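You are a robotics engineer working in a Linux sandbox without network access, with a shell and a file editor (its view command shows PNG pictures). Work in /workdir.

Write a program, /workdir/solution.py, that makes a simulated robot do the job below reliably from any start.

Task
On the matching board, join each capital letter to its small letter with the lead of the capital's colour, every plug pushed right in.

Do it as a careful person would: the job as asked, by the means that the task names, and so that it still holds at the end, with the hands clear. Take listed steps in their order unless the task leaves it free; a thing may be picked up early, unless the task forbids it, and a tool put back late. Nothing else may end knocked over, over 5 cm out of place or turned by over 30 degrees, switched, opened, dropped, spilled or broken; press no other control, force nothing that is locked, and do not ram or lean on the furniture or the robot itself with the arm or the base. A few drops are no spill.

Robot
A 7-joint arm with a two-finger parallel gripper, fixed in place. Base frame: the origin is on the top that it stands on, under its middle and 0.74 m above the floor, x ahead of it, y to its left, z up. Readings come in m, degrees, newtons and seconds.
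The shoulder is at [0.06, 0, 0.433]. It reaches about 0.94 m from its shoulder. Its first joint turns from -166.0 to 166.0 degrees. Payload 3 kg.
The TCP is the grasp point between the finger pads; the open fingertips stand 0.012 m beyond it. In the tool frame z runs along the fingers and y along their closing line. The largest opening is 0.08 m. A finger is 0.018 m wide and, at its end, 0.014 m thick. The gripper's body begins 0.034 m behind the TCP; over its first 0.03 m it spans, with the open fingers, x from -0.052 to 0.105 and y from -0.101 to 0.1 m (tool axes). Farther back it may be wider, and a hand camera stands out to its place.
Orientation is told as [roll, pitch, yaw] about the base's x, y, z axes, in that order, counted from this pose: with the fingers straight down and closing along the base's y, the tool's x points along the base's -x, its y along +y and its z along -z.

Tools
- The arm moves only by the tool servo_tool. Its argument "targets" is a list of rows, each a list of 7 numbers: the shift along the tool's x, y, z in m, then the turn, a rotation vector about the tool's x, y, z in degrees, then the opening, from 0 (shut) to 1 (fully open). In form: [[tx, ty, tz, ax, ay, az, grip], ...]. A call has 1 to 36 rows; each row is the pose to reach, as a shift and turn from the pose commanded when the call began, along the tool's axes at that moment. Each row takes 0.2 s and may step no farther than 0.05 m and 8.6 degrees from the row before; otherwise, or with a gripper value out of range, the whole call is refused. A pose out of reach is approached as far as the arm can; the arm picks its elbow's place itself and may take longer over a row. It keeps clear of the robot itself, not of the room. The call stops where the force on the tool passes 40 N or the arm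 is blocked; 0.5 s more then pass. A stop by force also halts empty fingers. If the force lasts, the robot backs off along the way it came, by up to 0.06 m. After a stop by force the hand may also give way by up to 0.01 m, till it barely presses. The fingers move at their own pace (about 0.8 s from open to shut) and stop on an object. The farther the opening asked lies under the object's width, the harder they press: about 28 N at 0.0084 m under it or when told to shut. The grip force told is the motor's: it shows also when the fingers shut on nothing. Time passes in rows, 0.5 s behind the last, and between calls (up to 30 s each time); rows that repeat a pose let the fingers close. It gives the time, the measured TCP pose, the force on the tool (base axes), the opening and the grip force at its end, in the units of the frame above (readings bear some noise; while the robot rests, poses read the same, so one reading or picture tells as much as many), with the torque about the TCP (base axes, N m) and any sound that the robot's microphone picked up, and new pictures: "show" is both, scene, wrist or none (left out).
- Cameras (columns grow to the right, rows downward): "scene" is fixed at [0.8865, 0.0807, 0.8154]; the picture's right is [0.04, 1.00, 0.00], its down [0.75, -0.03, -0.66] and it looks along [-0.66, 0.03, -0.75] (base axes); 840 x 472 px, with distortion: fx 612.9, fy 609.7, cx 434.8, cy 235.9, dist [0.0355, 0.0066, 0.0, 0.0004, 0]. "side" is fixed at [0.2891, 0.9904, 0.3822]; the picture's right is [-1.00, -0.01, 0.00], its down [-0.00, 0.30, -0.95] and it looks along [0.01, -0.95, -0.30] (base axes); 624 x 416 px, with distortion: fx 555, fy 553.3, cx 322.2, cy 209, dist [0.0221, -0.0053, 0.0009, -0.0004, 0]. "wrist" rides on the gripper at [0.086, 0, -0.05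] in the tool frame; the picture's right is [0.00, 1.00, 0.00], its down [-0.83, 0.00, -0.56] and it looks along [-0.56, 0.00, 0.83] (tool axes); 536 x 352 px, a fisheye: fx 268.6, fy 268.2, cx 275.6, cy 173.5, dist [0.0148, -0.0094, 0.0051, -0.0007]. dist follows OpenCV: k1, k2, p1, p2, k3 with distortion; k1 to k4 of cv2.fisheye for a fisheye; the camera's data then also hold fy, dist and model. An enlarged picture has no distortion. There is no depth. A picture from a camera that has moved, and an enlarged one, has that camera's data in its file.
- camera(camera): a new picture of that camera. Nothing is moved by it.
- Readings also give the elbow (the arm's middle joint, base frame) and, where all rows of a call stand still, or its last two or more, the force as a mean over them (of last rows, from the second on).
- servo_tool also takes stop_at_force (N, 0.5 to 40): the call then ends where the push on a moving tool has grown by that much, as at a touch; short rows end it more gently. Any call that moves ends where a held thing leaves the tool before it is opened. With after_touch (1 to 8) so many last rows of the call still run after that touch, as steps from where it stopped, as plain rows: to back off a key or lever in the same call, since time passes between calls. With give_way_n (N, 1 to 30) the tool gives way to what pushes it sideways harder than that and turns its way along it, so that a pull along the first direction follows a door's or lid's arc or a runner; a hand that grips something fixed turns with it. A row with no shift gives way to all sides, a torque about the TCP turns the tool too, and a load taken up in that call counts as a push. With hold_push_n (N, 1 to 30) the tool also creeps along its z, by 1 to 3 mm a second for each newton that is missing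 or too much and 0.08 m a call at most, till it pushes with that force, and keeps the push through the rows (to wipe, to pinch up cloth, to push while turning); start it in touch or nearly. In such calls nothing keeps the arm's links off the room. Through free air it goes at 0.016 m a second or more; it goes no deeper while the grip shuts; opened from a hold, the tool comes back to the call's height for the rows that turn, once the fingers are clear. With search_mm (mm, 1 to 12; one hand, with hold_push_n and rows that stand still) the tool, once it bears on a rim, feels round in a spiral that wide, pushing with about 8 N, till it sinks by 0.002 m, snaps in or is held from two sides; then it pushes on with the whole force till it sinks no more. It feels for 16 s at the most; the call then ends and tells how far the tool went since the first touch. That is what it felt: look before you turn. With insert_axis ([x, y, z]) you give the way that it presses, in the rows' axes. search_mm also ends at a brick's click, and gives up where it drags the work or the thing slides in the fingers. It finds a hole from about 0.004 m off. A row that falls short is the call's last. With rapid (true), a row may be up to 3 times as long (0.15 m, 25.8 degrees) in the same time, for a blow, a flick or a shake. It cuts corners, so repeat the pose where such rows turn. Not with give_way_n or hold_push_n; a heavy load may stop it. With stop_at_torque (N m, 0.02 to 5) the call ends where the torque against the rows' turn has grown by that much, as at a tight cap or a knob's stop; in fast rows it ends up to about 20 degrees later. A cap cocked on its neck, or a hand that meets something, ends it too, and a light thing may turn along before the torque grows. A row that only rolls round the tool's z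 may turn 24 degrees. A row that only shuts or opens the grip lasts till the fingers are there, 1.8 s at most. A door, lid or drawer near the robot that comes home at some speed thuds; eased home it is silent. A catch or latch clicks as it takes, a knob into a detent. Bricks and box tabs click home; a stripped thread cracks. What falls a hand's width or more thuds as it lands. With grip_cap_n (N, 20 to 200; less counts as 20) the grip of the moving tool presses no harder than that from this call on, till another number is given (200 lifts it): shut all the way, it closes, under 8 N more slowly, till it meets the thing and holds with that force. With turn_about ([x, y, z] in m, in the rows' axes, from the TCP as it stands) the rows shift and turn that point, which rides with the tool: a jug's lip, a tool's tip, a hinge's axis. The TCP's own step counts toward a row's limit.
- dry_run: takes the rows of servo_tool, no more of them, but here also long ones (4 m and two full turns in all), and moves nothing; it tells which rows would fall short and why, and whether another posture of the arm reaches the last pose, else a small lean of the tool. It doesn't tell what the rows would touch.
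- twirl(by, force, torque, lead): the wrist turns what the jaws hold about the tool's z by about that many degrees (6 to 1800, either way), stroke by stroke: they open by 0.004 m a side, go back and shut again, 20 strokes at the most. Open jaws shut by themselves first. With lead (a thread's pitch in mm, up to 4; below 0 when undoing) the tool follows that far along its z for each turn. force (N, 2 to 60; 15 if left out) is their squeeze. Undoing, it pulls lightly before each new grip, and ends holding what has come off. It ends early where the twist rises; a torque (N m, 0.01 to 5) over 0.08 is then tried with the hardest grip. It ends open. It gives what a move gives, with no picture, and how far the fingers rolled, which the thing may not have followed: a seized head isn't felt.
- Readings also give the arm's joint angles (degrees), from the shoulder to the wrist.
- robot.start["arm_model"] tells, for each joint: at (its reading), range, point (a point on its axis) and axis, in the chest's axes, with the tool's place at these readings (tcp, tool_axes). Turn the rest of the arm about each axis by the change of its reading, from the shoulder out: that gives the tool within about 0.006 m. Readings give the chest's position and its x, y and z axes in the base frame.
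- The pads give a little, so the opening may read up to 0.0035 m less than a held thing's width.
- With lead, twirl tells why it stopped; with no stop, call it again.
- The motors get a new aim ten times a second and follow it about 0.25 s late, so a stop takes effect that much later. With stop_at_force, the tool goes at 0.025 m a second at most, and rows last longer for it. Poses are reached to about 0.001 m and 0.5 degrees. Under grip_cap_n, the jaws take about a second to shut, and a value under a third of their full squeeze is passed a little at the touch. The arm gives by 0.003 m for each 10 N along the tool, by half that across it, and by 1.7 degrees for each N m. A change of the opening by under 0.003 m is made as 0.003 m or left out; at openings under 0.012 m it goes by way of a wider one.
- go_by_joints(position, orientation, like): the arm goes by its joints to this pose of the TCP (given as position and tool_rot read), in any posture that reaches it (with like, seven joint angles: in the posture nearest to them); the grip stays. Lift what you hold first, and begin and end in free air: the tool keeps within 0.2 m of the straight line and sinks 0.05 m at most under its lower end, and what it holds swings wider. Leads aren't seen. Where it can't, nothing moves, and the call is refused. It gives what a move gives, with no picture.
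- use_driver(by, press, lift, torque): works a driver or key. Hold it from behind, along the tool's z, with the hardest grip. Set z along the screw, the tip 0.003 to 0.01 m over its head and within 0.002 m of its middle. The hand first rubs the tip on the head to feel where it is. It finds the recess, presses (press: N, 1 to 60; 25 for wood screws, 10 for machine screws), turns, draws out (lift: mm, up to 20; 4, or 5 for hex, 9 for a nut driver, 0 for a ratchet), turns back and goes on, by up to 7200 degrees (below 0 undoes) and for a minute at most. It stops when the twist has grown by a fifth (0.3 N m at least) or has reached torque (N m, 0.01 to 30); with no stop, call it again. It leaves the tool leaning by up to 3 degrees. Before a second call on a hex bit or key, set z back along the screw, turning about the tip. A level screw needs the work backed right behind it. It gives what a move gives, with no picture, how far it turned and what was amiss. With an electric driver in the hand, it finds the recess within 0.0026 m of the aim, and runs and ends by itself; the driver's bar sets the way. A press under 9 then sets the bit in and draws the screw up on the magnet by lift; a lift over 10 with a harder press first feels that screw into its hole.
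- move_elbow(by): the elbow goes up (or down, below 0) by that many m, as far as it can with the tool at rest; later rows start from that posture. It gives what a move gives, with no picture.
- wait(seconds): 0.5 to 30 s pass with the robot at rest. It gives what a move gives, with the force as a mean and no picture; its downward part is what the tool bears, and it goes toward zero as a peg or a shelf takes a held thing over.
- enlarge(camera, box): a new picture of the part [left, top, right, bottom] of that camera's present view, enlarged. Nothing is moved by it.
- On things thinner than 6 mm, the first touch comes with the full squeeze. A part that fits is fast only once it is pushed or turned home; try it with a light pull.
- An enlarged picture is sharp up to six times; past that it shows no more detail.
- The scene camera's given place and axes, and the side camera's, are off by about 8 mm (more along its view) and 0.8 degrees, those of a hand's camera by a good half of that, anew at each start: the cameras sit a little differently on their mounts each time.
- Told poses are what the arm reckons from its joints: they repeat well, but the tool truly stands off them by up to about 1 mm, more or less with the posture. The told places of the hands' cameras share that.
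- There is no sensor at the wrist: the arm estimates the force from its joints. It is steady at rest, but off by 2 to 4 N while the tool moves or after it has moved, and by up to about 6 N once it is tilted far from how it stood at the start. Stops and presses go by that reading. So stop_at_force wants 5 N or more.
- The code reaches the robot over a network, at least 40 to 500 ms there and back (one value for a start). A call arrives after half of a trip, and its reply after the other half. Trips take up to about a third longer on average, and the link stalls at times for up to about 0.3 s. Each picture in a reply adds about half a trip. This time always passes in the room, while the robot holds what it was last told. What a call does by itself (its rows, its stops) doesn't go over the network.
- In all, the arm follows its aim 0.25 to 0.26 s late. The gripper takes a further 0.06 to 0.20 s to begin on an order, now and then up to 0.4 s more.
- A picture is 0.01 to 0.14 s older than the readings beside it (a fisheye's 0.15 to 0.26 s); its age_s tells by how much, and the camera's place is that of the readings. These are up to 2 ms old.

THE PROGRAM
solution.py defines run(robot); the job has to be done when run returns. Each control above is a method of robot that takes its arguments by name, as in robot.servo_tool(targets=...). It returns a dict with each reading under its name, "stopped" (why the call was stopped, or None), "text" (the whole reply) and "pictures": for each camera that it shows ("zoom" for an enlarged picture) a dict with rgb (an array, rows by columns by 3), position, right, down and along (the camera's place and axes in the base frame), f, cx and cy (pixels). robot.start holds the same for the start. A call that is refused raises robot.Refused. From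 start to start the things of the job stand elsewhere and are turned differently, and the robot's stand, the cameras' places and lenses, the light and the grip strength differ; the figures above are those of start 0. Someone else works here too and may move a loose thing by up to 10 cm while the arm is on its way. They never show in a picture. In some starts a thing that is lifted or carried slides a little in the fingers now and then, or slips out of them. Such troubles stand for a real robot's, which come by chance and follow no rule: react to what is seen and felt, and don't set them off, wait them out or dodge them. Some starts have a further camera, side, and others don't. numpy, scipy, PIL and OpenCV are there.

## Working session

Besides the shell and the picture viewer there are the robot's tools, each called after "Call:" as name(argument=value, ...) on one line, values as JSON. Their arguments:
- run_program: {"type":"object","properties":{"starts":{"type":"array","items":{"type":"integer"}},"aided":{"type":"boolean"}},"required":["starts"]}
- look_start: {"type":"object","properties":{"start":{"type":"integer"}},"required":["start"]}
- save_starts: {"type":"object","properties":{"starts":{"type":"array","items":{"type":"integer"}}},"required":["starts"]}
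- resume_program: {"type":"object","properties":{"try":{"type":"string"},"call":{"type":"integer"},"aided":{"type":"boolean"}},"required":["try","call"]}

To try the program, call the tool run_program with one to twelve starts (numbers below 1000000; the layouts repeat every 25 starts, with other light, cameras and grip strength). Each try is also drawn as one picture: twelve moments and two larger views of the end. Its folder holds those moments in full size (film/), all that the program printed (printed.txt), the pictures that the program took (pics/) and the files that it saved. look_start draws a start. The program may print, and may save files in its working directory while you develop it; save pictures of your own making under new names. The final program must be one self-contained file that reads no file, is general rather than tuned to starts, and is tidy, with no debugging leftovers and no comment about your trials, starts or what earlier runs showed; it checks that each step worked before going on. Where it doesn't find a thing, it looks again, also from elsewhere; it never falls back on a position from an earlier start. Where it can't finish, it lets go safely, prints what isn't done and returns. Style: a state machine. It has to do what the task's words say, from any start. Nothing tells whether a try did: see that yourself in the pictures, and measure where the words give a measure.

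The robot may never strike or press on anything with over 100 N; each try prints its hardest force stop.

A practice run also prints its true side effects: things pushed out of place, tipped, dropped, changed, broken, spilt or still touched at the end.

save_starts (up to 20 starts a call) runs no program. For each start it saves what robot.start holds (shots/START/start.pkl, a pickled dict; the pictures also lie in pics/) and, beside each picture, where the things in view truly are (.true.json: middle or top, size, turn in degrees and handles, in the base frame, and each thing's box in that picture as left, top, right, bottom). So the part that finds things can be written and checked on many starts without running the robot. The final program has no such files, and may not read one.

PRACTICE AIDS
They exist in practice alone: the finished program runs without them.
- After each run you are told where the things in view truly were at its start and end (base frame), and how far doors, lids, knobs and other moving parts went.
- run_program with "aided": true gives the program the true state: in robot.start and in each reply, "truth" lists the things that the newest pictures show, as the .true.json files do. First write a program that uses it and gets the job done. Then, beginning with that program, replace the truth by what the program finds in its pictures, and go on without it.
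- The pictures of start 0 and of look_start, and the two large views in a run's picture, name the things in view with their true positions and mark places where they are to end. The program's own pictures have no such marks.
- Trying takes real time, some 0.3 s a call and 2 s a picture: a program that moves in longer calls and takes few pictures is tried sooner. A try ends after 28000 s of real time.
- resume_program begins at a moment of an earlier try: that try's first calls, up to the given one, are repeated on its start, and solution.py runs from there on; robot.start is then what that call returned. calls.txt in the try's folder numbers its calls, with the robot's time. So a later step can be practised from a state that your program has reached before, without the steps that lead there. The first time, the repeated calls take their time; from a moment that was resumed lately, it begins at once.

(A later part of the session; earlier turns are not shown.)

```bash
cd /workdir; ls dev dev/parts; wc -l dev/parts/*.py; cat dev/mk.sh; cat dev/debug.py; cat dev/lim.py; cat dev/brief.sh
```

```text
dev:
base.py
brief.sh
cal.pkl
debug.py
e1.py
e2.py
e3.py
e4.py
e5.py
e6.py
heldset.py
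kin.py
lib.py
lim.py
mk.sh
mont.py
parts
parts_022
parts_024
pics.py
resume.py
sol.py
t1.py
t10.py
t11.py
t12.py
t13.py
t14.py
t15.py
t16.py
t17.py
t18.py
t19.py
t2.py
t20.py
t21.py
t22.py
t23.py
t24.py
t25.py
t26.py
t27.py
t28.py
t29.py
t3.py
t30.py
t31.py
t32.py
t33.py
t34.py
t35.py
t36.py
t4.py
t5.py
t6.py
t7.py
t8.py
t9.py
truth.py
x1.py
x2.py
x3.py
y1.py
y2.py
y3.py

dev/parts:
10_head.py
20_picture.py
30_board.py
40_print.py
50_plugs.py
55_joints.py
60_arm.py
70_plan.py
80_job.py
  139 dev/parts/10_head.py
   77 dev/parts/20_picture.py
  121 dev/parts/30_board.py
   71 dev/parts/40_print.py
  258 dev/parts/50_plugs.py
   99 dev/parts/55_joints.py
  212 dev/parts/60_arm.py
  335 dev/parts/70_plan.py
  626 dev/parts/80_job.py
 1938 total
#!/bin/sh
cd /workdir/dev; cat parts/*.py debug.py $@ > ../solution.py; python3 -m pyflakes ../solution.py 2>/dev/null; python3 -c "
import sys; sys.path.insert(0,'..'); import solution"


# ---- development only
import pickle as _pk, time as _t, traceback as _tb, sys as _sys
np.set_printoptions(precision=4, suppress=True, linewidth=200)
_LOG = []
import builtins as _b
_OUT = []
def print(*a, **k):
    line = ' '.join(map(str, a)); _OUT.append(line)
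    if line.startswith(('Not done', 'real', 'Traceback', 'LIMIT')): _b.print(line)
NAMES = ['pink', 'yellow', 'green', 'blue']
LIMIT = 1200
STOP = lambda job: False
class _Spy:
    def __init__(s, robot):
        s._r = robot; s.n = 0; s.truth = None; s.clock = 0; s.last = None
    def __getattr__(s, name):
        v = getattr(s._r, name)
        if name in ('start', 'Refused'): return v
        def call(**kw):
            s.n += 1
            r = v(**kw)
            s.clock = r.get('clock', s.clock); s.truth = r.get('truth')
            if name == 'enlarge': s.last = r
            else:
                x = []
                if r['stopped'] and not (_J.now == 'take' and kw.get('stop_at_force') == 5.0): x.append('STOP ' + r['stopped'][15:70].replace('the force on the tool changed by', 'dF'))
                if r.get('heard'): x.append('heard %s' % r['heard'])
                if name == 'servo_tool' and 'out of reach' in r['text']: x.append('SHORT ' + r['text'][r['text'].index('out of reach') + 43:].split('\n')[0][:40] + str(r['joint angles']))
                if name == 'go_by_joints': x.append('JUMP')
                if x: print('     #%d' % s.n, *x, r['position'], 'F', r['wrist_force'])
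            return r
        return call
def _wrap(cls, name, after):
    f = getattr(cls, name)
    def g(self, *a, **k):
        r = f(self, *a, **k); after(self, r, *a, **k); return r
    setattr(cls, name, g)
def _pl(p): return '(%s %s az%.0f dip%.0f)' % (NAMES[p.lead][0], p.middle.round(3), azimuth(p.axis), p.dip)
def _ang(h): return np.degrees(np.arctan2(h.axis[2], h.axis[0]))
def _true(j, point):
    T = [t for t in j.arm.robot.truth or [] if t['name'] == NAMES[j.lead] + ' plug']
    return min(T, key=lambda t: np.linalg.norm(point - t['centre'])) if T else None
def _look(arm, pic, pts):
    who = _sys._getframe(2).f_code.co_name
    _LOG.append(dict(n=arm.robot.n, who=who, pic={k: v for k, v in arm.robot.last['pictures']['zoom'].items() if k != 'rgb'}, truth=arm.robot.last.get('truth'),
                     state=_J.now, lead=_J.lead, socket=_J.socket, held=_J.held and (_J.held.middle.copy(), _J.held.axis.copy()), mount=arm.mount.copy(),
                     board=_J.room and (_J.board.place, _J.board.axes), seated=_J.room and dict(_J.room.seated), reading=arm.reply['position'], angles=arm.angles))
_wrap(Arm, 'look', _look)
_wrap(Job, 'look_closely', lambda j, r, *a: print('     near', *map(_pl, j.plugs), '+%d' % (len(j.nearby.plugs) - len(j.plugs))))
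def _conf(j, r, g):
    print('     grasp cost %.1f yaw %.0f lean %.0f open %.3f%s' % (g.cost, yaw_of(g.pose), np.degrees(np.arcsin(g.pose.axes[2, 0])), g.opening, ' CORD' * g.by_cord), '->', r and _pl(r.plug), np.round(np.degrees(j.arm.angles)).astype(int))
_wrap(Job, 'confirm', _conf)
def _desc(j, r, p):
    if not r or abs(j.arm.pose.place[2] - p.place[2]) > 0.0015: print('     descend', r, 'dz %.4f' % (j.arm.pose.place[2] - p.place[2]))
_wrap(Job, 'descend', _desc)
def _held(j, r):
    p = j.held.carried_by(j.arm.pose); t = _true(j, p.middle)
    print('     held %s a%.1f grip%s tilt %.1f true %s gap %s' % (r, _ang(j.held), np.round(j.held.at(GRIP_BACK) * 1000, 1), 90 - p.dip, t and t['tilt'], j.arm.gap))
_wrap(Job, 'measure_held', _held)
_sh = standing_height
def standing_height(board, index, view):
    r = _sh(board, index, view)
    T = [t for t in _J.arm.robot.truth or [] if t['name'].endswith('plug') and np.linalg.norm(t['centre'] - board.socket(index)) < 0.03]
    print('     stands', r if r is None else round(r * 1000, 2), 'ABCDcadb'[index], T and T[0]['centre'])
    return r
_cu = cord_under
def cord_under(*a):
    r = _cu(*a)
    if r: print('     pinched')
    return r
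_bt = best_trail
def best_trail(*a):
    r = _bt(*a)
    if _J.now == 'carry': print('     trail az%.0f c%.1f' % (azimuth(r[1]), r[0]))
    return r
def _run(self):
    global _J
    _J = self; state = self.survey; t0 = _t.time()
    _LOG.append(dict(who='start', n=0, start={k: v for k, v in self.arm.robot.start.items() if k != 'truth'}))
    self.now = 'start'
    if globals().get('RESUME'): state = RESUME(self)
    while state is not None:
        self.now = state.__name__
        if self.now not in ('choose', 'overlook'): print('#%d t%.0f %s' % (self.arm.robot.n, self.arm.robot.clock, self.now), '' if self.lead is None or self.now != 'seek' else '%s>%s' % (NAMES[self.lead], 'ABCDcadb'[self.socket]))
        _LOG.append(dict(n=self.arm.robot.n, who='state', state=self.now, job=_pk.dumps(_plain({k: v for k, v in self.__dict__.items() if k not in ('arm', 'clutter', 'nearby', 'overview')})), arm=(self.arm.mount, self.arm.bias, self.arm.opening),
                         angles=self.arm.angles, pose=(self.arm.pose.place, self.arm.pose.axes), clutter=_cl(self.clutter), nearby=_cl(self.nearby)))
        try: state = state()
        except Exception:
            print(_tb.format_exc()); break
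        if self.now == 'study' and self.palette: print('     board', self.board.place, '%.1f' % azimuth(self.board.axes[:, 0]), 'table', self.room.table.ravel())
        if self.now == 'choose':
            u = [NAMES[a][0] + '<' + NAMES[b][0] for a in range(4) for b in range(4) if a != b and self.clutter.lies_under(a, b)]
            if u: print('     under', *u)
        if self.now == 'align' and self.obstacle is not None: print('     cord at', *[np.round(v @ self.board.axes, 4)[:2] for v in self.obstacle])
        if self.now == 'carry' and state == self.align: print('     turn', self.turn, np.round(np.degrees(self.arm.angles)).astype(int))
        if self.now == 'relay': print('     laid', np.round(self.arm.pose.place, 3), 'yaw %.0f' % yaw_of(self.arm.pose))
        if self.now in ('enter', 'push') and self.held: print('     tip', np.round(1000 * (self.board.local(self.arm.pose.at(self.held.tip)) - SOCKETS[self.socket]), 1))
        if self.arm.robot.clock > LIMIT or STOP(self): print('LIMIT'); break
    print('real %.0f' % (_t.time() - t0), 't%.0f' % self.arm.robot.clock, 'home', sorted(self.home), ' '.join('%s%s:%d' % (*k, v) for k, v in self.tries.items() if v > 1 and isinstance(k, tuple)))
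    _LOG.append(dict(n=self.arm.robot.n, who='end', truth=self.arm.robot.truth))
    _pk.dump(_LOG, open('log.pkl', 'wb'))
    open('trace.txt', 'w').write('\n'.join(_OUT) + '\n')
def _cl(c): return c and dict(grid=(c.grid.low, c.grid.step, c.grid.x.shape), leads=[np.packbits(m) for m in c.leads], plugs=_plain(c.plugs))
def _plain(o):
    if isinstance(o, (Frame, Plug, Room, Palette, Grasp)): return ('obj', type(o).__name__, _plain(o.__dict__))
    if isinstance(o, Counter): return o
    if isinstance(o, dict): return {k: _plain(v) for k, v in o.items()}
    if isinstance(o, list): return [_plain(v) for v in o]
    return o
Job.run = _run
def run(robot):
    Job(_Spy(robot)).run()
LIMIT = 1800
STOP = lambda j: j.tries['seek', j.socket] > 5 or j.tries['regrip', j.socket] > 4
#!/bin/sh
# one line a plug
for r in "$@"; do echo "== $r"; python3 - $r <<'PY'
import re,sys
out=[]
for l in open('/workdir/runs/%s/trace.txt'%sys.argv[1]):
    l=l.rstrip(); s=l.strip()
    m=re.match(r'#(\d+) t(\d+) (\w+) ?(.*)',l)
    if m:
        st=m.group(3)
        if st=='seek': out.append('\n#%s t%s %s:'%(m.group(1),m.group(2),m.group(4)))
        elif st not in('grasp','approach','take','carry','align','enter','push','release','leave','survey','study'): out.append('[#%s %s]'%(m.group(1),st.upper()))
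    elif s.startswith('near'): out.append('n%d'%s.count('('))
    elif s.startswith('grasp cost'):
        w=s.split(); out.append('g%s/l%s%s%s'%(w[2],w[6],'/CORD'*('CORD' in s),'/NONE'*('None' in s)))
    elif s.startswith('held'):
        w=s.split(); m=re.search(r'tilt (\S+) true (\S+)',s); out.append(w[2]+('' if w[1]=='True' else '(unseen)'))
    elif s.startswith('laid'): out.append(re.sub(r' +',' ',s[5:]))
    elif s.startswith('trail'): out.append(s.split()[1])
    elif s.startswith('turn'): out.append('T'+s.split()[1])
    elif s.startswith('stands'): out.append('st'+s.split()[1])
    elif s.startswith(('tip','under')): pass
    elif s.startswith('#'):
        h=re.search(r'heard ([a-z, ]+)',s)
        if h: out.append('<%s>'%h.group(1).strip())
        if 'SHORT' in s: out.append('SHORT'+s.split()[0])
        if 'JUMP' in s: out.append('JUMP')
        if 'STOP' in s and 'dF' not in s: out.append('!!'+s[:70])
    else: out.append('{'+s[:110]+'}')
print(' '.join(out))
PY
done
```

```bash
cd /workdir/dev/parts; cat 10_head.py 20_picture.py 30_board.py 40_print.py
```

```text
"""Join each capital on the matching board to its small letter with the lead of its colour.

A plug that lies on the table is gripped with the hand leaning along it, so that a quarter
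turn of the hand stands it upright.  All measuring is done with the hand camera, which is
first calibrated on the board's sockets.  The capitals are plugged first, since the hand
passes low over the small letters' row on its way to them.  See class Job for the states.
"""
from collections import Counter
from dataclasses import dataclass, field, replace
from itertools import product

import cv2
import numpy as np
from scipy import ndimage
from scipy.optimize import least_squares, linear_sum_assignment
from scipy.spatial.transform import Rotation, Slerp

UP = np.array([0.0, 0.0, 1.0])

# The robot.
TOOL_DOWN = np.diag([-1.0, 1.0, -1.0])
SHOULDER = np.array([0.06, 0.0, 0.433])
WRIST = 0.207               # behind the TCP
LINK_RADIUS = 0.05
WIDEST = 0.08
STAND_MIDDLE, STAND_HALF = np.array([-0.025, 0.047, 0.0]), np.array([0.175, 0.177, 0.10])
TRAVEL_HEIGHT = 0.26

# The board, in its own axes: u along the rows, v toward the capitals, origin on its face.
LETTERS = 'ABCD'
BOARD_MIDDLE = np.array([0.0, 0.002])
BOARD_HALF = np.array([0.14, 0.085])
BOARD_HEIGHT = 0.04
COLUMNS = np.array([-1.5, -0.5, 0.5, 1.5]) * 0.066
ROW_V = 0.024
SOCKETS = np.array([[u, v, 0.0] for v in (ROW_V, -ROW_V) for u in COLUMNS])
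DISC_RADIUS = 0.008
TILE_V = 0.041
TILE_HALF = np.array([0.031, 0.037])

# A plug, measured back from its shoulder (where the pin leaves the barrel).
PIN = 0.014
BARREL = 0.028
RELIEF = 0.010
PLUG_RADIUS = 0.006
FACE_RADIUS = 0.0053        # the barrel's ends are chamfered
PIN_RADIUS = 0.00175
CORD_RADIUS = 0.002
TETHER = 0.265              # from a socket to its lead's free plug, lying with the cord drawn out
TAUT = 0.29                 # from the top of a seated plug to the hand, with the cord nearly straight

# The grasp that can take a plug to its socket.
PICK_LEAN = 50.0            # the most that the hand can lean with its fingers on the table
GRIP_ANGLE = 54.0           # the best angle between the fingers and a line across the plug
LEAST_ANGLES = (44.5, 36.0)     # the least that leaves the hand room, at the capitals and at the small letters
GRIP_BACK = 0.0235
CORNER = np.array([0.009, 0.0, 0.012])      # of the fingers, lowest while they hold a plug upright
HOME = 0.002                # a plug that has not snapped in stands out by more than this

HANG_HEIGHT = 0.52          # of the TCP, for a lead to hang clear of the board
HOVER = 0.07                # of the pin over its socket, for the first look
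PROBES = (0.0, -0.002, 0.002, -0.0035, 0.001)   # where the hole is felt for, toward the hand
MOST_TRIES = 8              # at one plug


# ----------------------------------------------------------------------------- geometry

def unit(v):
    return np.asarray(v, float) / np.maximum(np.linalg.norm(v, axis=-1, keepdims=True), 1e-12)


def heading(degrees, dip=0.0):
    """The unit vector with this compass angle that points down by dip degrees."""
    a, d = np.radians(degrees), np.radians(dip)
    return np.array([np.cos(a) * np.cos(d), np.sin(a) * np.cos(d), -np.sin(d)])


def azimuth(v):
    return np.degrees(np.arctan2(v[1], v[0]))


def wrap(degrees):
    return (degrees + 180.0) % 360.0 - 180.0


def turned(rotvec):
    return Rotation.from_rotvec(rotvec).as_matrix()


def level(p, z=0.0):
    return np.array([p[0], p[1], z])


def square(middle, half):
    return middle + half * np.array([[-1, -1, 0], [-1, 1, 0], [1, -1, 0], [1, 1, 0]])


def box_gap(points, middle, half):
    """How far points lie outside an upright box (below 0 inside)."""
    over = np.abs(points - middle) - half
    return np.linalg.norm(np.maximum(over, 0), axis=-1) + np.minimum(over.max(-1), 0)


def segment_gap(points, start, end):
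    """How far points lie from a straight piece."""
    way = end - start
    part = np.clip((points - start) @ way / max(way @ way, 1e-12), 0.0, 1.0)
    return np.linalg.norm(points - start - part[..., None] * way, axis=-1)


def stand_gap(points):
    """How far points lie from the robot's base plate and the column on it."""
    return np.minimum(box_gap(points, STAND_MIDDLE, STAND_HALF) - 0.004, segment_gap(points, level(SHOULDER), SHOULDER) - 0.085)


@dataclass
class Frame:
    place: np.ndarray
    axes: np.ndarray

    def at(self, local):
        return self.place + np.asarray(local) @ self.axes.T

    def local(self, points):
        return (np.asarray(points) - self.place) @ self.axes

    def shifted(self, way):
        return replace(self, place=self.place + way)

    def near(self, other, distance, degrees):
        angle = np.degrees(Rotation.from_matrix(self.axes.T @ other.axes).magnitude())
        return np.linalg.norm(self.place - other.place) < distance and angle < degrees

    def nudged(self, change):
        return replace(self, place=self.place + change[:3], axes=turned(change[3:6]) @ self.axes)


EYE = Frame(np.array([0.086, 0.0, -0.05]), Rotation.from_euler('zy', [90.0, -34.22], degrees=True).as_matrix())


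# ----------------------------------------------------------------------------- pictures

class Picture:
    """An enlarged (pinhole) picture; mount is the camera's error on the hand."""

    def __init__(self, data, mount):
        self.rgb = np.asarray(data['rgb'], np.float32)
        self.f, self.centre = data['f'], np.array([data['cx'], data['cy']])
        self.told_place = np.array(data['position'], float)
        axes = np.column_stack([data['right'], data['down'], data['along']])
        self.told_axes = Rotation.from_matrix(axes).as_matrix()
        self.masks = {}
        self.remount(mount)

    def remount(self, mount):
        self.place = self.told_place + self.told_axes @ mount[:3]
        self.axes = self.told_axes @ turned(mount[3:])

    def project(self, points):
        local = (np.asarray(points) - self.place) @ self.axes
        return self.centre + self.f * local[..., :2] / np.maximum(local[..., 2:], 1e-4)

    def shows(self, points, border=2):
        pixels = self.project(points)
        return np.all((pixels > border) & (pixels < np.array(self.rgb.shape[1::-1]) - 1 - border), -1)

    def ray(self, pixel):
        return unit(self.axes @ np.append((pixel - self.centre) / self.f, 1.0))

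    def on_level(self, pixels, z):
        """Where the rays through these pixels come down to the height z."""
        rays = np.column_stack([(pixels - self.centre) / self.f, np.ones(len(pixels))]) @ self.axes.T
        return self.place + rays * ((z - self.place[2]) / np.minimum(rays[:, 2], -1e-3))[:, None]

    def pixel_size(self, point):
        return max((point - self.place) @ self.axes[:, 2], 0.02) / self.f

    def sample(self, points, image=None):
        """The picture's values at a 2-D array of points in space."""
        return pick(self.rgb if image is None else image, self.project(points))


def pick(image, pixels):
    pixels = pixels.astype(np.float32)
    return cv2.remap(image, pixels[..., 0], pixels[..., 1], cv2.INTER_LINEAR, borderMode=cv2.BORDER_REPLICATE)


class Grid:
    """A level raster in the base frame: rows run along x, columns along y."""

    def __init__(self, low, high, step):
        self.low, self.step = np.array(low[:2], float), step
        self.x, self.y = np.meshgrid(np.arange(low[0], high[0], step), np.arange(low[1], high[1], step),
                                     indexing='ij')

    def points(self, z):
        return np.stack([self.x, self.y, np.full_like(self.x, z)], -1)

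    def point(self, row, column, z=0.0):
        return np.array([self.x[row, column], self.y[row, column], z])

    def read(self, image, points, outside=0.0):
        cells = (np.asarray(points)[..., :2].reshape(-1, 2) - self.low) / self.step
        values = ndimage.map_coordinates(image, cells.T, order=1, cval=outside, output=np.float32)
        return values.reshape(np.shape(points)[:-1])


def chroma(rgb):
    """Colour without brightness, as two numbers; dark pixels are drawn toward grey."""
    r, g, b = np.moveaxis(rgb, -1, 0)
    return np.stack([r - g, (r + g - 2 * b) * 0.577], -1) / (r + g + b + 25.0)[..., None]


def shifted(image, cells):
    return cv2.warpAffine(image, np.float32([[1, 0, -cells[1]], [0, 1, -cells[0]]]), image.shape[1::-1])


# ----------------------------------------------------------------------------- the board

class Board(Frame):
    def socket(self, index):
        return self.at(SOCKETS[index])

    def gap(self, points):
        """How far points lie outside the board's outline, seen from above."""
        return box_gap(self.local(points)[..., :2], BOARD_MIDDLE, BOARD_HALF)

    def face(self, picture, middle, half, step):
        """A part of the print, upright and to scale."""
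        u, v = np.meshgrid(np.arange(-half[0], half[0] + step / 2, step), np.arange(half[1], -half[1] - step / 2, -step))
        return picture.sample(self.at(np.stack([middle[0] + u, middle[1] + v, 0 * u], -1)))


def spot_board(picture):
    """The board's rough place: a row of four vivid tiles beside a row of white ones."""
    grid = Grid((0.05, -0.8), (0.75, 0.8), 0.004)
    points = grid.points(BOARD_HEIGHT)
    seen = picture.shows(points)
    rgb = picture.sample(points)
    colour = chroma(rgb)
    light = rgb.sum(-1)
    warm = seen & (colour[..., 1] > 0.12)
    if warm.sum() < 500:
        return None
    wood = np.median(colour[warm], axis=0)
    along = np.clip(colour @ wood / (wood @ wood), 0.0, 1.15)
    vivid = np.clip(np.linalg.norm(colour - along[..., None] * wood, axis=-1) / 0.1, 0, 1) * seen
    white = np.clip(1.6 - 2 * along, 0, 1) * (1 - vivid) * (light > 0.9 * np.median(light[warm])) * seen
    vivid, white = (cv2.GaussianBlur(m.astype(np.float32), (0, 0), 3.0) for m in (vivid, white))
    best = (0.0, None)
    for yaw in range(0, 360, 3):
        u, v = heading(yaw)[:2] / grid.step, heading(yaw + 90)[:2] / grid.step
        tiles = np.array([shifted(vivid, c * u + 0.04 * v) for c in COLUMNS])
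        paper = np.array([shifted(white, c * u - 0.04 * v) for c in COLUMNS])
        score = (tiles.min(0) + tiles.mean(0)) * (paper.min(0) + paper.mean(0)) / 4
        row, column = np.unravel_index(score.argmax(), score.shape)
        if score[row, column] > best[0]:
            best = (score[row, column], Board(grid.point(row, column, BOARD_HEIGHT), turned(np.radians(yaw) * UP)))
    return best[1] if best[0] > 0.12 else None


def find_disc(picture, board, index, reach):
    """The middle of a socket's dark disc, in the board's axes, or None if it isn't plain to see."""
    middle = SOCKETS[index][:2].copy()
    if not picture.shows(board.socket(index)):
        return None
    step = 0.0004
    value = board.face(picture, middle, [reach + 0.012] * 2, step).max(-1)
    radius = np.hypot(*np.meshgrid(*[np.arange(-29, 30) * step] * 2))
    ring = ((radius > 0.0035) & (radius < 0.0072)).astype(np.float32)
    around = ((radius > 0.009) & (radius < 0.0115)).astype(np.float32)
    match = cv2.matchTemplate(np.log(value + 20), around / around.sum() - ring / ring.sum(), cv2.TM_CCORR)
    row, column = np.unravel_index(match.argmax(), match.shape)
    if match[row, column] < 0.2:
        return None
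    middle += np.array([column - (match.shape[1] - 1) / 2, (match.shape[0] - 1) / 2 - row]) * step
    angles = np.radians(np.arange(0, 360, 5))
    spokes = np.column_stack([np.cos(angles), np.sin(angles)])
    radii = np.arange(-0.003, 0.00301, 0.0001) + DISC_RADIUS
    for _ in range(2):
        flat = middle + spokes[:, None] * radii[:, None]
        points = board.at(np.concatenate([flat, 0 * flat[..., :1]], -1))
        profile = picture.sample(points).max(-1)
        dark, light = np.median(profile[:, :12], axis=1), np.median(profile[:, -12:], axis=1)
        share = np.clip((profile - dark[:, None]) / np.maximum(light - dark, 1)[:, None], 0, 1)
        edge = radii[-1] + 0.00005 - share.sum(1) * 0.0001
        usable = (light > 1.3 * dark + 5) & (dark < 1.3 * np.percentile(dark, 30) + 10) & picture.shows(points).all(1)
        terms = np.column_stack([spokes, np.ones(len(spokes))])
        good = usable
        for limit in (0.0012, 0.0006, 0.0004, 0.0003):
            if good.sum() < 0.55 * len(spokes):
                return None
            circle = np.linalg.lstsq(terms[good], edge[good], rcond=None)[0]
            good = usable & (np.abs(terms @ circle - edge) < limit)
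        middle += circle[:2]
    return np.append(middle, 0.0) if abs(circle[2] - DISC_RADIUS) < 0.001 else None


def sight_sockets(picture, board, indices, reach):
    """(picture, socket, pixel) for each of these sockets that the picture shows."""
    found = [(i, find_disc(picture, board, i, reach)) for i in indices]
    return [(picture, i, picture.project(board.at(disc))) for i, disc in found if disc is not None]


def sighting_errors(sightings, board):
    """How far, in mm across the view, the sockets are seen from where this board has them."""
    return np.array([(picture.project(board.socket(i)) - pixel) * picture.pixel_size(board.socket(i)) * 1000
                     for picture, i, pixel in sightings])


def fit_board(sightings, board, slack=0.01):
    """The board's pose that fits the sightings best; it may move by about slack."""
    def errors(change):
        moved = board.nudged(change)
        tipped = moved.axes[:2, 2] / 0.01
        lifted = (moved.place[2] - BOARD_HEIGHT) / 0.002
        return np.concatenate([sighting_errors(sightings, moved).ravel() / 0.1, tipped, [lifted],
                               change[:2] / slack, [change[5] * 0.1 / slack]])

    return board.nudged(least_squares(errors, np.zeros(6), loss='soft_l1', f_scale=2.0, x_scale=0.001).x)


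def calibrate(sightings, board):
    """The hand camera's error on its mount, and the board's pose, from views on all sides."""
    pictures = {picture for picture, _, _ in sightings}

    def errors(x):
        for picture in pictures:
            picture.remount(x[6:])
        moved = board.nudged(x[:6])
        return np.concatenate([sighting_errors(sightings, moved).ravel() / 0.3, x[6:9] / 0.006, x[9:] / 0.012,
                               [(moved.place[2] - BOARD_HEIGHT) / 0.002]])

    x = least_squares(errors, np.zeros(12), loss='soft_l1', f_scale=2.0, x_scale=0.001).x
    errors(x)
    return x[6:], board.nudged(x[:6])


# ----------------------------------------------------------------------------- letters and colours

def glyph(ink):
    """A letter's largest blot, cut to its outline and scaled to a square, as a unit vector."""
    count, labels, stats, _ = cv2.connectedComponentsWithStats(ink.astype(np.uint8))
    if count < 2:
        return np.zeros(24 * 24)
    biggest = 1 + stats[1:, cv2.CC_STAT_AREA].argmax()
    left, top, width, height = stats[biggest, :4]
    blot = (labels[top:top + height, left:left + width] == biggest).astype(np.float32)
    scaled = cv2.GaussianBlur(cv2.resize(blot, (24, 24), interpolation=cv2.INTER_AREA), (0, 0), 1.2).ravel()
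    return unit(scaled - scaled.mean())


def model_glyph(letter):
    canvas = np.zeros((160, 160), np.uint8)
    cv2.putText(canvas, letter, (30, 120), cv2.FONT_HERSHEY_SIMPLEX, 4, 1, 15)
    return glyph(canvas)


def read_row(pictures, board, sockets, letters):
    """The socket, among those of one row, that each of the letters is printed beside."""
    likeness = np.zeros((len(letters), len(sockets)))
    for picture in pictures:
        for k, index in enumerate(sockets):
            middle = SOCKETS[index][:2] + [0.0, np.sign(SOCKETS[index][1]) * 0.028]
            patch = board.face(picture, middle, [0.019, 0.0185], 0.0005)
            border = np.concatenate([patch[:, :3], patch[:, -3:]], 1).reshape(-1, 3)
            contrast = np.linalg.norm(patch - np.median(border, axis=0), axis=-1)
            seen = glyph(contrast > 0.5 * np.percentile(contrast, 95))
            likeness[:, k] += [seen @ model_glyph(letter) for letter in letters]
    return [sockets[k] for k in linear_sum_assignment(-likeness)[1]]


class Palette:
    """The capitals' colours, by which the leads are told from each other and from the table."""

    def __init__(self, pictures, board, capitals):
        patches = [[board.face(picture, SOCKETS[index][:2] + [side, 0.0], [0.004, 0.006], 0.001)
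                    for picture in pictures for side in (-0.018, 0.018)] for index in capitals]
        self.colours = np.median(chroma(np.array(patches)).reshape(len(capitals), -1, 2), axis=1)
        self.wood = np.median([wood_colour(picture) for picture in pictures], axis=0)

    def share(self, rgb, lead):
        """From 0 to 1: how much each pixel has this lead's colour rather than any other."""
        own = self.colours[lead]
        others = np.vstack([np.delete(self.colours, lead, 0), self.wood, [0.0, 0.0], [0.0, 0.0]])
        toward = (own - others) / ((own - others) ** 2).sum(1, keepdims=True)
        glare = np.clip((rgb.sum(-1) - rgb.max(-1) - rgb.min(-1) - 225.0) / 30.0, 0.0, 1.0)     # bleaches a colour
        progress = ((1.0 + 0.6 * glare[..., None]) * chroma(rgb) @ toward.T - (others * toward).sum(1)).min(-1)
        return np.clip(2.0 * progress - 0.4, 0.0, 1.0).astype(np.float32)

    def tiles_fit(self, picture, board, capitals):
        """Whether the picture shows the capitals' tiles where this board has them."""
        shares = []
        for lead, index in enumerate(capitals):
            corners = board.at([[SOCKETS[index][0] + u, v, 0.0] for u in (-0.021, 0.021) for v in (0.016, 0.066)])
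            shares += list(self.share(picture.sample(corners[None])[0], lead)[picture.shows(corners)])
        return len(shares) >= 3 and np.mean(np.array(shares) > 0.4) > 0.65

    def mask(self, picture, lead):
        if lead not in picture.masks:
            picture.masks[lead] = self.share(cv2.GaussianBlur(picture.rgb, (0, 0), 0.7), lead)
        return picture.masks[lead]


def wood_colour(picture):
    colour = chroma(picture.rgb[::4, ::4]).reshape(-1, 2)
    warm = (colour[:, 1] > 0.09) & (colour[:, 1] < 0.27) & (colour[:, 0] > 0.0)
    return np.median(colour[warm], axis=0) if warm.sum() > 100 else np.array([0.07, 0.14])
```

```bash
cd /workdir/dev/parts; cat 50_plugs.py 55_joints.py
```

```text
# ----------------------------------------------------------------------------- plugs

@dataclass
class Plug:
    lead: int
    middle: np.ndarray      # of the barrel
    axis: np.ndarray        # toward the pin

    def at(self, back):
        """The point on the axis that lies this far behind the shoulder."""
        return self.middle + np.multiply.outer(BARREL / 2 - np.asarray(back), self.axis)

    @property
    def tip(self):
        return self.at(-PIN)

    @property
    def dip(self):
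        return np.degrees(np.arcsin(-self.axis[2]))

    def nudged(self, change):
        return Plug(self.lead, self.middle + change[:3], unit(self.axis + np.cross(change[3:6], self.axis)))

    def seen_from(self, pose):
        return Plug(self.lead, pose.local(self.middle), self.axis @ pose.axes)

    def carried_by(self, pose):
        return Plug(self.lead, pose.at(self.middle), pose.axes @ self.axis)


def stencil():
    """Rows of (back, across, weight): where a plug shows its colour, and where it doesn't."""
    along = np.linspace(0.002, BARREL - 0.002, 7)
    groups = [(along, (-0.0038, 0.0, 0.0038), 0.75), (along, (-0.0085, 0.0085), -0.45),
              ((-0.0035, -0.007), (-0.003, 0.0, 0.003), -0.4),
              (BARREL + np.array([0.003, 0.007, 0.012]), (-0.001, 0.001), 0.25),
              (BARREL + np.array([0.005, 0.009]), (-0.006, 0.006), -0.2)]
    return np.array([(back, across, weight / len(backs) / len(acrosses))
                     for backs, acrosses, weight in groups for back in backs for across in acrosses])


STENCIL = stencil()


def likeness(picture, mask, middles, axes):
    """From 0 to 1: how much the mask looks like a plug at each of these poses."""
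    across = np.cross(axes, middles - picture.place)
    across /= np.linalg.norm(across, axis=1, keepdims=True)
    points = (middles[:, None] + axes[:, None] * (BARREL / 2 - STENCIL[:, :1]) + across[:, None] * STENCIL[:, 1:2])
    values = np.concatenate([picture.sample(points[k:k + 20000], mask) for k in range(0, len(points), 20000)])
    return values @ STENCIL[:, 2] * picture.shows(middles)


def spot_plugs(picture, mask, lead, board, tile):
    """The plugs that one picture shows, taken to lie flat on the table or the board, best first."""
    size = picture.place[2] / picture.f
    core = cv2.blur(mask, (max(int(0.007 / size), 1),) * 2)
    stride = max(int(0.0015 / size), 1)
    pixels = np.argwhere(core[::stride, ::stride] > 0.45)[:, ::-1] * stride
    raised = picture.on_level(pixels, BOARD_HEIGHT + PLUG_RADIUS)
    seeds = np.where(board.gap(raised)[:, None] < 0, raised, picture.on_level(pixels, PLUG_RADIUS))
    off_tile = np.abs(board.local(picture.on_level(pixels, BOARD_HEIGHT))[:, :2] - tile) > TILE_HALF
    seeds = seeds[off_tile.any(1) & (np.abs(board.gap(seeds)) > 0.002)]
    if not len(seeds):
        return []
    turns = np.array([heading(angle) for angle in range(0, 360, 12)])
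    middles, axes = np.repeat(seeds, len(turns), 0), np.tile(turns, (len(seeds), 1))
    scores = likeness(picture, mask, middles, axes)
    found = []
    while len(found) < 4 and scores.max() > 0.4:
        best = scores.argmax()
        found.append(Plug(lead, middles[best], axes[best]))
        scores[segment_gap(middles, *found[-1].at([-0.005, BARREL + RELIEF])) < 0.0075] = 0.0
    return found


def outline(plug, picture, swell=0.0):
    """Points on the plug's outline as the picture has it, and the way out of the plug at each."""
    across = unit(np.cross(plug.axis, plug.middle - picture.place))
    near = np.cross(plug.axis, across)
    reach = (picture.place - plug.middle) @ near
    backs = np.concatenate([np.linspace(0.0015, BARREL - 0.0015, 14), BARREL + np.array([0.003, 0.005, 0.007])])
    radii = np.where(backs < BARREL, PLUG_RADIUS, 0.004 - 0.125 * (backs - BARREL)) + swell
    points, normals = [], []
    for side in (-1, 1):
        lean = np.clip(radii[:, None] / reach, -0.9, 0.9)
        points.append(plug.at(backs) + radii[:, None] * (side * across * np.sqrt(1 - lean ** 2) + near * lean))
        normals.append(np.tile(side * across, (len(backs), 1)))
    shares = np.array([-0.8, -0.65, -0.5, 0.5, 0.65, 0.8])[:, None]
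    behind = np.sign((plug.at(0.0) - picture.place) @ plug.axis)
    points.append(plug.at(-swell) + 0.0054 * (shares * across + behind * np.sqrt(1 - shares ** 2) * near))
    normals.append(np.tile(plug.axis, (len(shares), 1)))
    return np.concatenate(points), np.concatenate(normals)


def edges_near(picture, mask, points, normals, reach):
    """Where the mask ends, nearest to each point along its normal: pixels, their normals, and which were found."""
    steps = np.linspace(-reach, reach, 41)
    probes = points[:, None] + normals[:, None] * steps[:, None]
    profile = picture.sample(probes, mask) - 0.5
    falls = (profile[:, :-1] > 0) & (profile[:, 1:] <= 0)
    k = np.where(falls, np.abs(steps[:-1]), np.inf).argmin(1)
    rows = np.arange(len(points))
    part = profile[rows, k] / np.maximum(profile[rows, k] - profile[rows, k + 1], 1e-6)
    pixels = picture.project(points + normals * (steps[k] + part * (steps[1] - steps[0]))[:, None])
    out = picture.project(points + 0.001 * normals) - picture.project(points)
    return pixels, out / np.linalg.norm(out, axis=1, keepdims=True), falls.any(1) & picture.shows(points)


def fit_plug(plug, views, reaches=(0.004, 0.002, 0.001), doubt=lambda plug: []):
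    """The pose whose outline fits the (picture, mask) views best, and the share of the outline that is met.

    doubt(plug) gives further errors, in standard deviations, for what the views leave open.
    """
    start, x = plug, np.zeros(7)
    for reach in reaches:
        edges = [edges_near(picture, mask, *outline(start.nudged(x), picture, x[6]), reach) for picture, mask in views]

        def misses(x):
            moved = start.nudged(x)
            return np.concatenate([((picture.project(outline(moved, picture, x[6])[0]) - pixels) * out).sum(1)
                                   * np.where(found, picture.pixel_size(start.middle), 0.0)
                                   for (picture, _), (pixels, out, found) in zip(views, edges)])

        def errors(x):
            scaled = misses(x) / (0.15 * reach)
            return np.concatenate([scaled / (1 + (scaled / 2) ** 2) ** 0.35, x[:3] / 0.02, x[3:6] / 0.5,
                                   [x[6] / 0.0002], doubt(start.nudged(x))])

        x = least_squares(errors, x, x_scale=[0.001] * 3 + [0.05] * 3 + [0.001], max_nfev=12, ftol=1e-3).x
    found = np.concatenate([found for _, _, found in edges])
    return start.nudged(x), np.mean(found & (np.abs(misses(x)) < 0.0005))


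def locate_plugs(views, lead, board, tile):
    """The lead's plugs that all these (picture, mask) views show, in space, plainest first."""
    found = []
    for picture, mask in views:
        for flat in spot_plugs(picture, mask, lead, board, tile):
            sight = unit(flat.middle - picture.place)
            if any(np.linalg.norm(np.cross(plug.middle - picture.place, sight)) < 0.006 for _, plug in found):
                continue
            side = unit(np.cross(flat.axis, sight))
            tries = [(flat.middle + sight * (z - flat.middle[2]) / sight[2], heading(azimuth(flat.axis), dip))
                     for z in np.arange(0.004, 0.09, 0.003) for dip in range(-30, 61, 10)]
            middles, axes = np.array(tries).transpose(1, 0, 2)
            axes = axes - np.outer(axes @ side, side)
            axes /= np.linalg.norm(axes, axis=1, keepdims=True)
            scores = np.mean([likeness(p, m, middles, axes) for p, m in views], axis=0)
            best = (scores - 0.05 * np.abs(axes[:, 2]) - 1.5 * middles[:, 2]).argmax()
            plug, met = fit_plug(Plug(lead, middles[best], axes[best]), views)
            score = min(likeness(p, m, plug.middle[None], plug.axis[None])[0] for p, m in views)
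            if met > 0.4 and score > 0.4 and plug.middle[2] > 0.0:
                found.append((score + met, plug))
    return [plug for _, plug in sorted(found, key=lambda entry: -entry[0])]


def rim(back, size, offsets, side=1):
    """Points on the near (or far) half of a ring round the plug: back, across, toward the eye, and their normal."""
    return np.array([(back, sign * off, side * np.sqrt(size ** 2 - off ** 2), 1.0, 0.0) for off in offsets for sign in (-1, 1)])


def flanks(backs, sizes):
    return np.array([(back, sign * size, 0.0, 0.0, sign) for back, size in zip(backs, sizes) for sign in (-1, 1)])


NEAR_RIM, FAR_RIM = (rim(0.0, FACE_RADIUS, np.linspace(0.0023, 0.0046, 8), side) for side in (1, -1))
RIM_AT_PIN, PIN_FOOT = (rim(0.0, size, np.linspace(0.0002, 0.0014, 4)) for size in (FACE_RADIUS, PIN_RADIUS))
BACK_RIM = rim(BARREL, FACE_RADIUS, [*np.linspace(0.0003, 0.0042, 6), *np.linspace(0.0045, 0.0049, 4)])
FLANKS = flanks([*np.linspace(0.0015, 0.009, 7), 0.031, 0.033, 0.035], [PLUG_RADIUS] * 7 + [0.0036, 0.0034, 0.0031])


def find_held(guess, hand, view):
    """The plug between the fingers, near where it was last known to be; or None.

    It pivots toward the camera or away, which shows only in the bow of its rims and in its size.
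    So each pivot is tried, with the slide, offset and distance that suit the picture's edges best.
    """
    picture, mask = view
    side, eye = hand.axes[:, 1], picture.place
    depth = np.cross(side, guess.axis)
    middles = np.array([guess.middle + slide * guess.axis + off * side
                        for slide in np.arange(-0.012, 0.0121, 0.0005) for off in np.arange(-0.003, 0.0031, 0.0005)])
    scores = likeness(picture, mask, middles, np.tile(guess.axis, (len(middles), 1)))
    if scores.max() < 0.5:
        return None
    start = middles[scores > scores.max() - 0.03].mean(0) + BARREL / 2 * guess.axis
    smooth = np.sqrt(cv2.GaussianBlur(picture.rgb, (0, 0), 0.7))
    slide, offset, distance, pivot, skew = range(5)

    def poses(x):
        shoulders = start + x[:, [slide]] * guess.axis + x[:, [offset]] * side
        axes = unit(guess.axis + np.tan(x[:, [pivot]]) * depth + x[:, [skew]] * side)
        return shoulders + x[:, [distance]] * unit(shoulders - eye), axes

    def edge(shoulders, axes, rows):
        across = unit(np.cross(axes, shoulders - eye))
        points = shoulders[:, None] + rows[:, :3] @ np.stack([-axes, across, np.cross(axes, across)], 1)
        out = 0.00008 * rows[:, 3:] @ np.stack([axes, across], 1)
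        return np.sqrt(np.linalg.norm(picture.sample(points + out, smooth) - picture.sample(points - out, smooth), axis=-1))

    def front(*pose):
        facing = ((eye - pose[0]) * pose[1]).sum(1, keepdims=True) > 0
        return (np.maximum(edge(*pose, NEAR_RIM), facing * edge(*pose, FAR_RIM)).mean(1)
                + 0.5 * np.where(facing, edge(*pose, PIN_FOOT), edge(*pose, RIM_AT_PIN)).mean(1))

    def body(*pose):
        strayed = (pose[0] - GRIP_BACK * pose[1] - guess.at(GRIP_BACK)) @ depth
        return edge(*pose, FLANKS).mean(1) + 0.9 * edge(*pose, BACK_RIM).mean(1) - 0.1 * np.log1p((strayed / 0.001) ** 2)

    x = np.zeros((101, 5))
    x[:, pivot] = np.linspace(-0.5, 0.5, len(x))
    for score, part, span, count in ((front, slide, 0.003, 61), (body, offset, 0.0008, 17), (body, distance, 0.012, 49),
                                     (body, skew, 0.04, 21), (body, offset, 0.0003, 13), (front, slide, 0.0001, 11),
                                     (body, distance, 0.003, 31), (body, skew, 0.008, 9), (body, offset, 0.0001, 7),
                                     (body, distance, 0.0004, 9)):
        tries = np.repeat(x[:, None], count, 1)
        tries[:, :, part] += np.linspace(-span, span, count)
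        x = tries[np.arange(len(x)), score(*poses(tries.reshape(-1, 5))).reshape(len(x), count).argmax(1)]
    shoulders, axes = poses(x)
    best = ndimage.gaussian_filter1d(front(shoulders, axes) + body(shoulders, axes), 0.8).argmax()
    return Plug(guess.lead, shoulders[best] - BARREL / 2 * axes[best], axes[best])


def standing_height(board, index, view):
    """How far the shoulder of the plug in a socket stands over the board; None if no plug is seen to stand there.

    It is told by where the barrel ends and its sleeve begins, as the foot may stand on a tile of its own colour.
    """
    picture, mask = view
    up, foot = board.axes[:, 2], board.socket(index)
    across = unit(np.cross(up, picture.place - foot))
    step, sight = 0.00025, unit(picture.place - foot - BARREL * up)
    heights, offsets = np.arange(0.008, 0.06, step), np.arange(-32, 33) * step
    strip = picture.sample(foot + heights[:, None, None] * up + offsets[:, None] * across, mask)
    past = heights[:, None] - BARREL - 0.0025 * abs(sight @ up) / np.linalg.norm(np.cross(sight, up))
    best = 0.0, None
    for height, offset in product(np.arange(-0.002, PIN, step), np.arange(-6, 7) * step):
        over, out = past - height, offsets - offset
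        below, above = (over < 0) & (over > -0.007), (over > 0) & (over < 0.007)
        sides = [(side * out > 0.0043) & (side * out < 0.0055) for side in (-1, 1)]
        filled = min(strip[part].mean() for part in (below & sides[0], below & sides[1], above & (np.abs(out) < 0.002)))
        best = max(best, (filled - min(strip[above & side].mean() for side in sides), height), key=lambda entry: entry[0])
    return best[1] if best[0] > 0.3 else None


def cord_under(board, index, picture, masks):
    """Whether a cord shows in the gap under a plug that stands out of its socket."""
    points = board.socket(index) + lattice(*[np.arange(-0.004, 0.0041, 0.0005)] * 2, CORD_RADIUS)[None]
    return max(picture.sample(points, mask).mean() for mask in masks) > 0.2


def is_empty(board, index, view):
    """Whether a socket's disc is plain to see, with nothing of the lead's colour in its middle."""
    picture, mask = view
    points = board.socket(index) + lattice(*[np.arange(-0.003, 0.0031, 0.001)] * 2, 0.0)[None]
    return picture.sample(points, mask).mean() < 0.3 and find_disc(picture, board, index, 0.004) is not None

# ----------------------------------------------------------------------------- postures

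class Joints:
    """The arm's chain of joints, for telling ahead which postures a path will take it through."""

    def __init__(self, start):
        model = start['arm_model']
        chest = Frame(np.array(start['chest position']), np.array(start['chest axes']).T)
        self.zero = np.radians(model['at'])
        self.low, self.high = np.radians(model['range']).T
        self.points, self.axes = chest.at(model['point']), np.array(model['axis']) @ chest.axes.T
        self.tool = Frame(chest.at(model['tcp']), chest.axes @ np.array(model['tool_axes']).T)

    def chain(self, angles):
        """The tool's pose, and a point on each joint's axis with that axis."""
        turn, shift, points, axes = np.eye(3), np.zeros(3), np.zeros((7, 3)), np.zeros((7, 3))
        for k, own in enumerate(turned(self.axes * (angles - self.zero)[:, None])):
            points[k], axes[k] = turn @ self.points[k] + shift, turn @ self.axes[k]
            turn = turn @ own
            shift = points[k] - turn @ self.points[k]
        return Frame(turn @ self.tool.place + shift, turn @ self.tool.axes), points, axes

    def rates(self, angles):
        """The tool's pose, and how it and the elbow's height change with each joint."""
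        tool, points, axes = self.chain(angles)
        rise = np.cross(axes, points[3] - points)[:, 2] * (np.arange(7) < 3)
        return tool, np.vstack([np.cross(axes, tool.place - points).T, 0.3 * axes.T]), rise

    def solve(self, angles, pose):
        """The posture for a pose close by, with the least motion of the joints; or None."""
        for _ in range(8):
            tool, rates, _ = self.rates(angles)
            error = np.append(pose.place - tool.place, 0.3 * Rotation.from_matrix(pose.axes @ tool.axes.T).as_rotvec())
            if np.linalg.norm(error) < 0.001:
                return angles
            for _ in range(2):
                step = rates.T @ np.linalg.solve(rates @ rates.T + 1e-4 * np.eye(6), error)
                rates = rates * ((angles + step > self.low) & (angles + step < self.high))
            angles = np.clip(angles + step, self.low, self.high)
        return None

    def postures(self, pose):
        """The postures for a pose, with the elbow up and the wrist bent one way or the other."""
        wrist = pose.at([0, 0, -WRIST]) - SHOULDER
        fold = np.arccos(min(np.linalg.norm(wrist) / 0.74, 1.0))
        arm = [np.arctan2(wrist[1], wrist[0]), np.arccos(unit(wrist)[2]) - 1.1 * fold, 0.0, 2.0 * fold + 0.4]
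        tool, _, axes = self.chain(np.array([*arm, 0.0, 0.0, 0.0]))
        frame = np.column_stack([np.cross(axes[5], axes[4]), axes[5], axes[4]])
        roll, bend, spin = Rotation.from_matrix(frame.T @ pose.axes @ tool.axes.T @ frame).as_euler('ZYZ')
        spin *= np.sign(axes[6] @ axes[4])
        middle = (self.low + self.high) / 2
        seeds = np.array([[*arm, roll, bend, spin], [*arm, roll + np.pi, -bend, spin + np.pi]])
        seeds = middle + (seeds - middle + np.pi) % (2 * np.pi) - np.pi
        inset = np.radians(15.0)
        found = [self.solve(seed, pose) for seed in np.clip(seeds, self.low + inset, self.high - inset)]
        return [angles for angles in found if angles is not None]

    def between(self, first, last, start, goal):
        """Poses on the straight line from start to goal, turned as the hand is on its way from one posture to the other."""
        count = int(max(np.degrees(np.abs(last - first).max()) / 25.0, np.linalg.norm(goal.place - start.place) / 0.08)) + 1
        return [Frame(start.place + part * (goal.place - start.place), self.chain(first + part * (last - first))[0].axes)
                for part in np.arange(1, count) / count]

    def elbow_up(self, angles):
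        """The posture that comes of raising the elbow as far as it goes; the same one if that would twist the arm."""
        first, pose, before = angles, self.chain(angles)[0], None
        for _ in range(60):
            _, rates, rise = self.rates(angles)
            way = np.linalg.svd(rates)[2][-1]
            way = way * np.sign(way @ rise)
            if before is not None and way @ before < 0 or self.margin(angles + 0.07 * way) < 0.0:
                break
            moved = self.solve(angles + 0.07 * way, pose)
            if moved is None:
                break
            angles, before = moved, way
        return first if self.twist(angles) > max(self.twist(first), 45.0) else angles

    @staticmethod
    def twist(angles):
        """How far the upper arm is turned about itself."""
        return abs(np.degrees(angles[2]))

    def comfort(self, angles):
        """1 for a posture far from all that makes the arm fall short, down to 0."""
        return min(0.1 + self.margin(angles) / 10.0, self.clearance(angles) / 0.015,
                   (175.0 - self.twist(angles)) / 105.0, 0.3 + abs(np.degrees(angles[5])) / 25.0, 1.0)

    def margin(self, angles):
        return np.degrees(np.minimum(angles - self.low, self.high - angles).min())

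    def clearance(self, angles):
        """How far the arm is from the things on the table, from its own foot and from whatever is behind its stand."""
        _, points, axes = self.chain(angles)
        wrist = points[5] + np.outer([-0.08, 0.0, 0.08], axes[5])
        balls = np.concatenate([wrist, wrist - 0.12 * axes[4]])
        behind = points[3, 0] - (STAND_MIDDLE - STAND_HALF)[0] - 0.06
        return min(balls[:, 2].min() - 0.015, stand_gap(balls).min(), behind) - LINK_RADIUS
```

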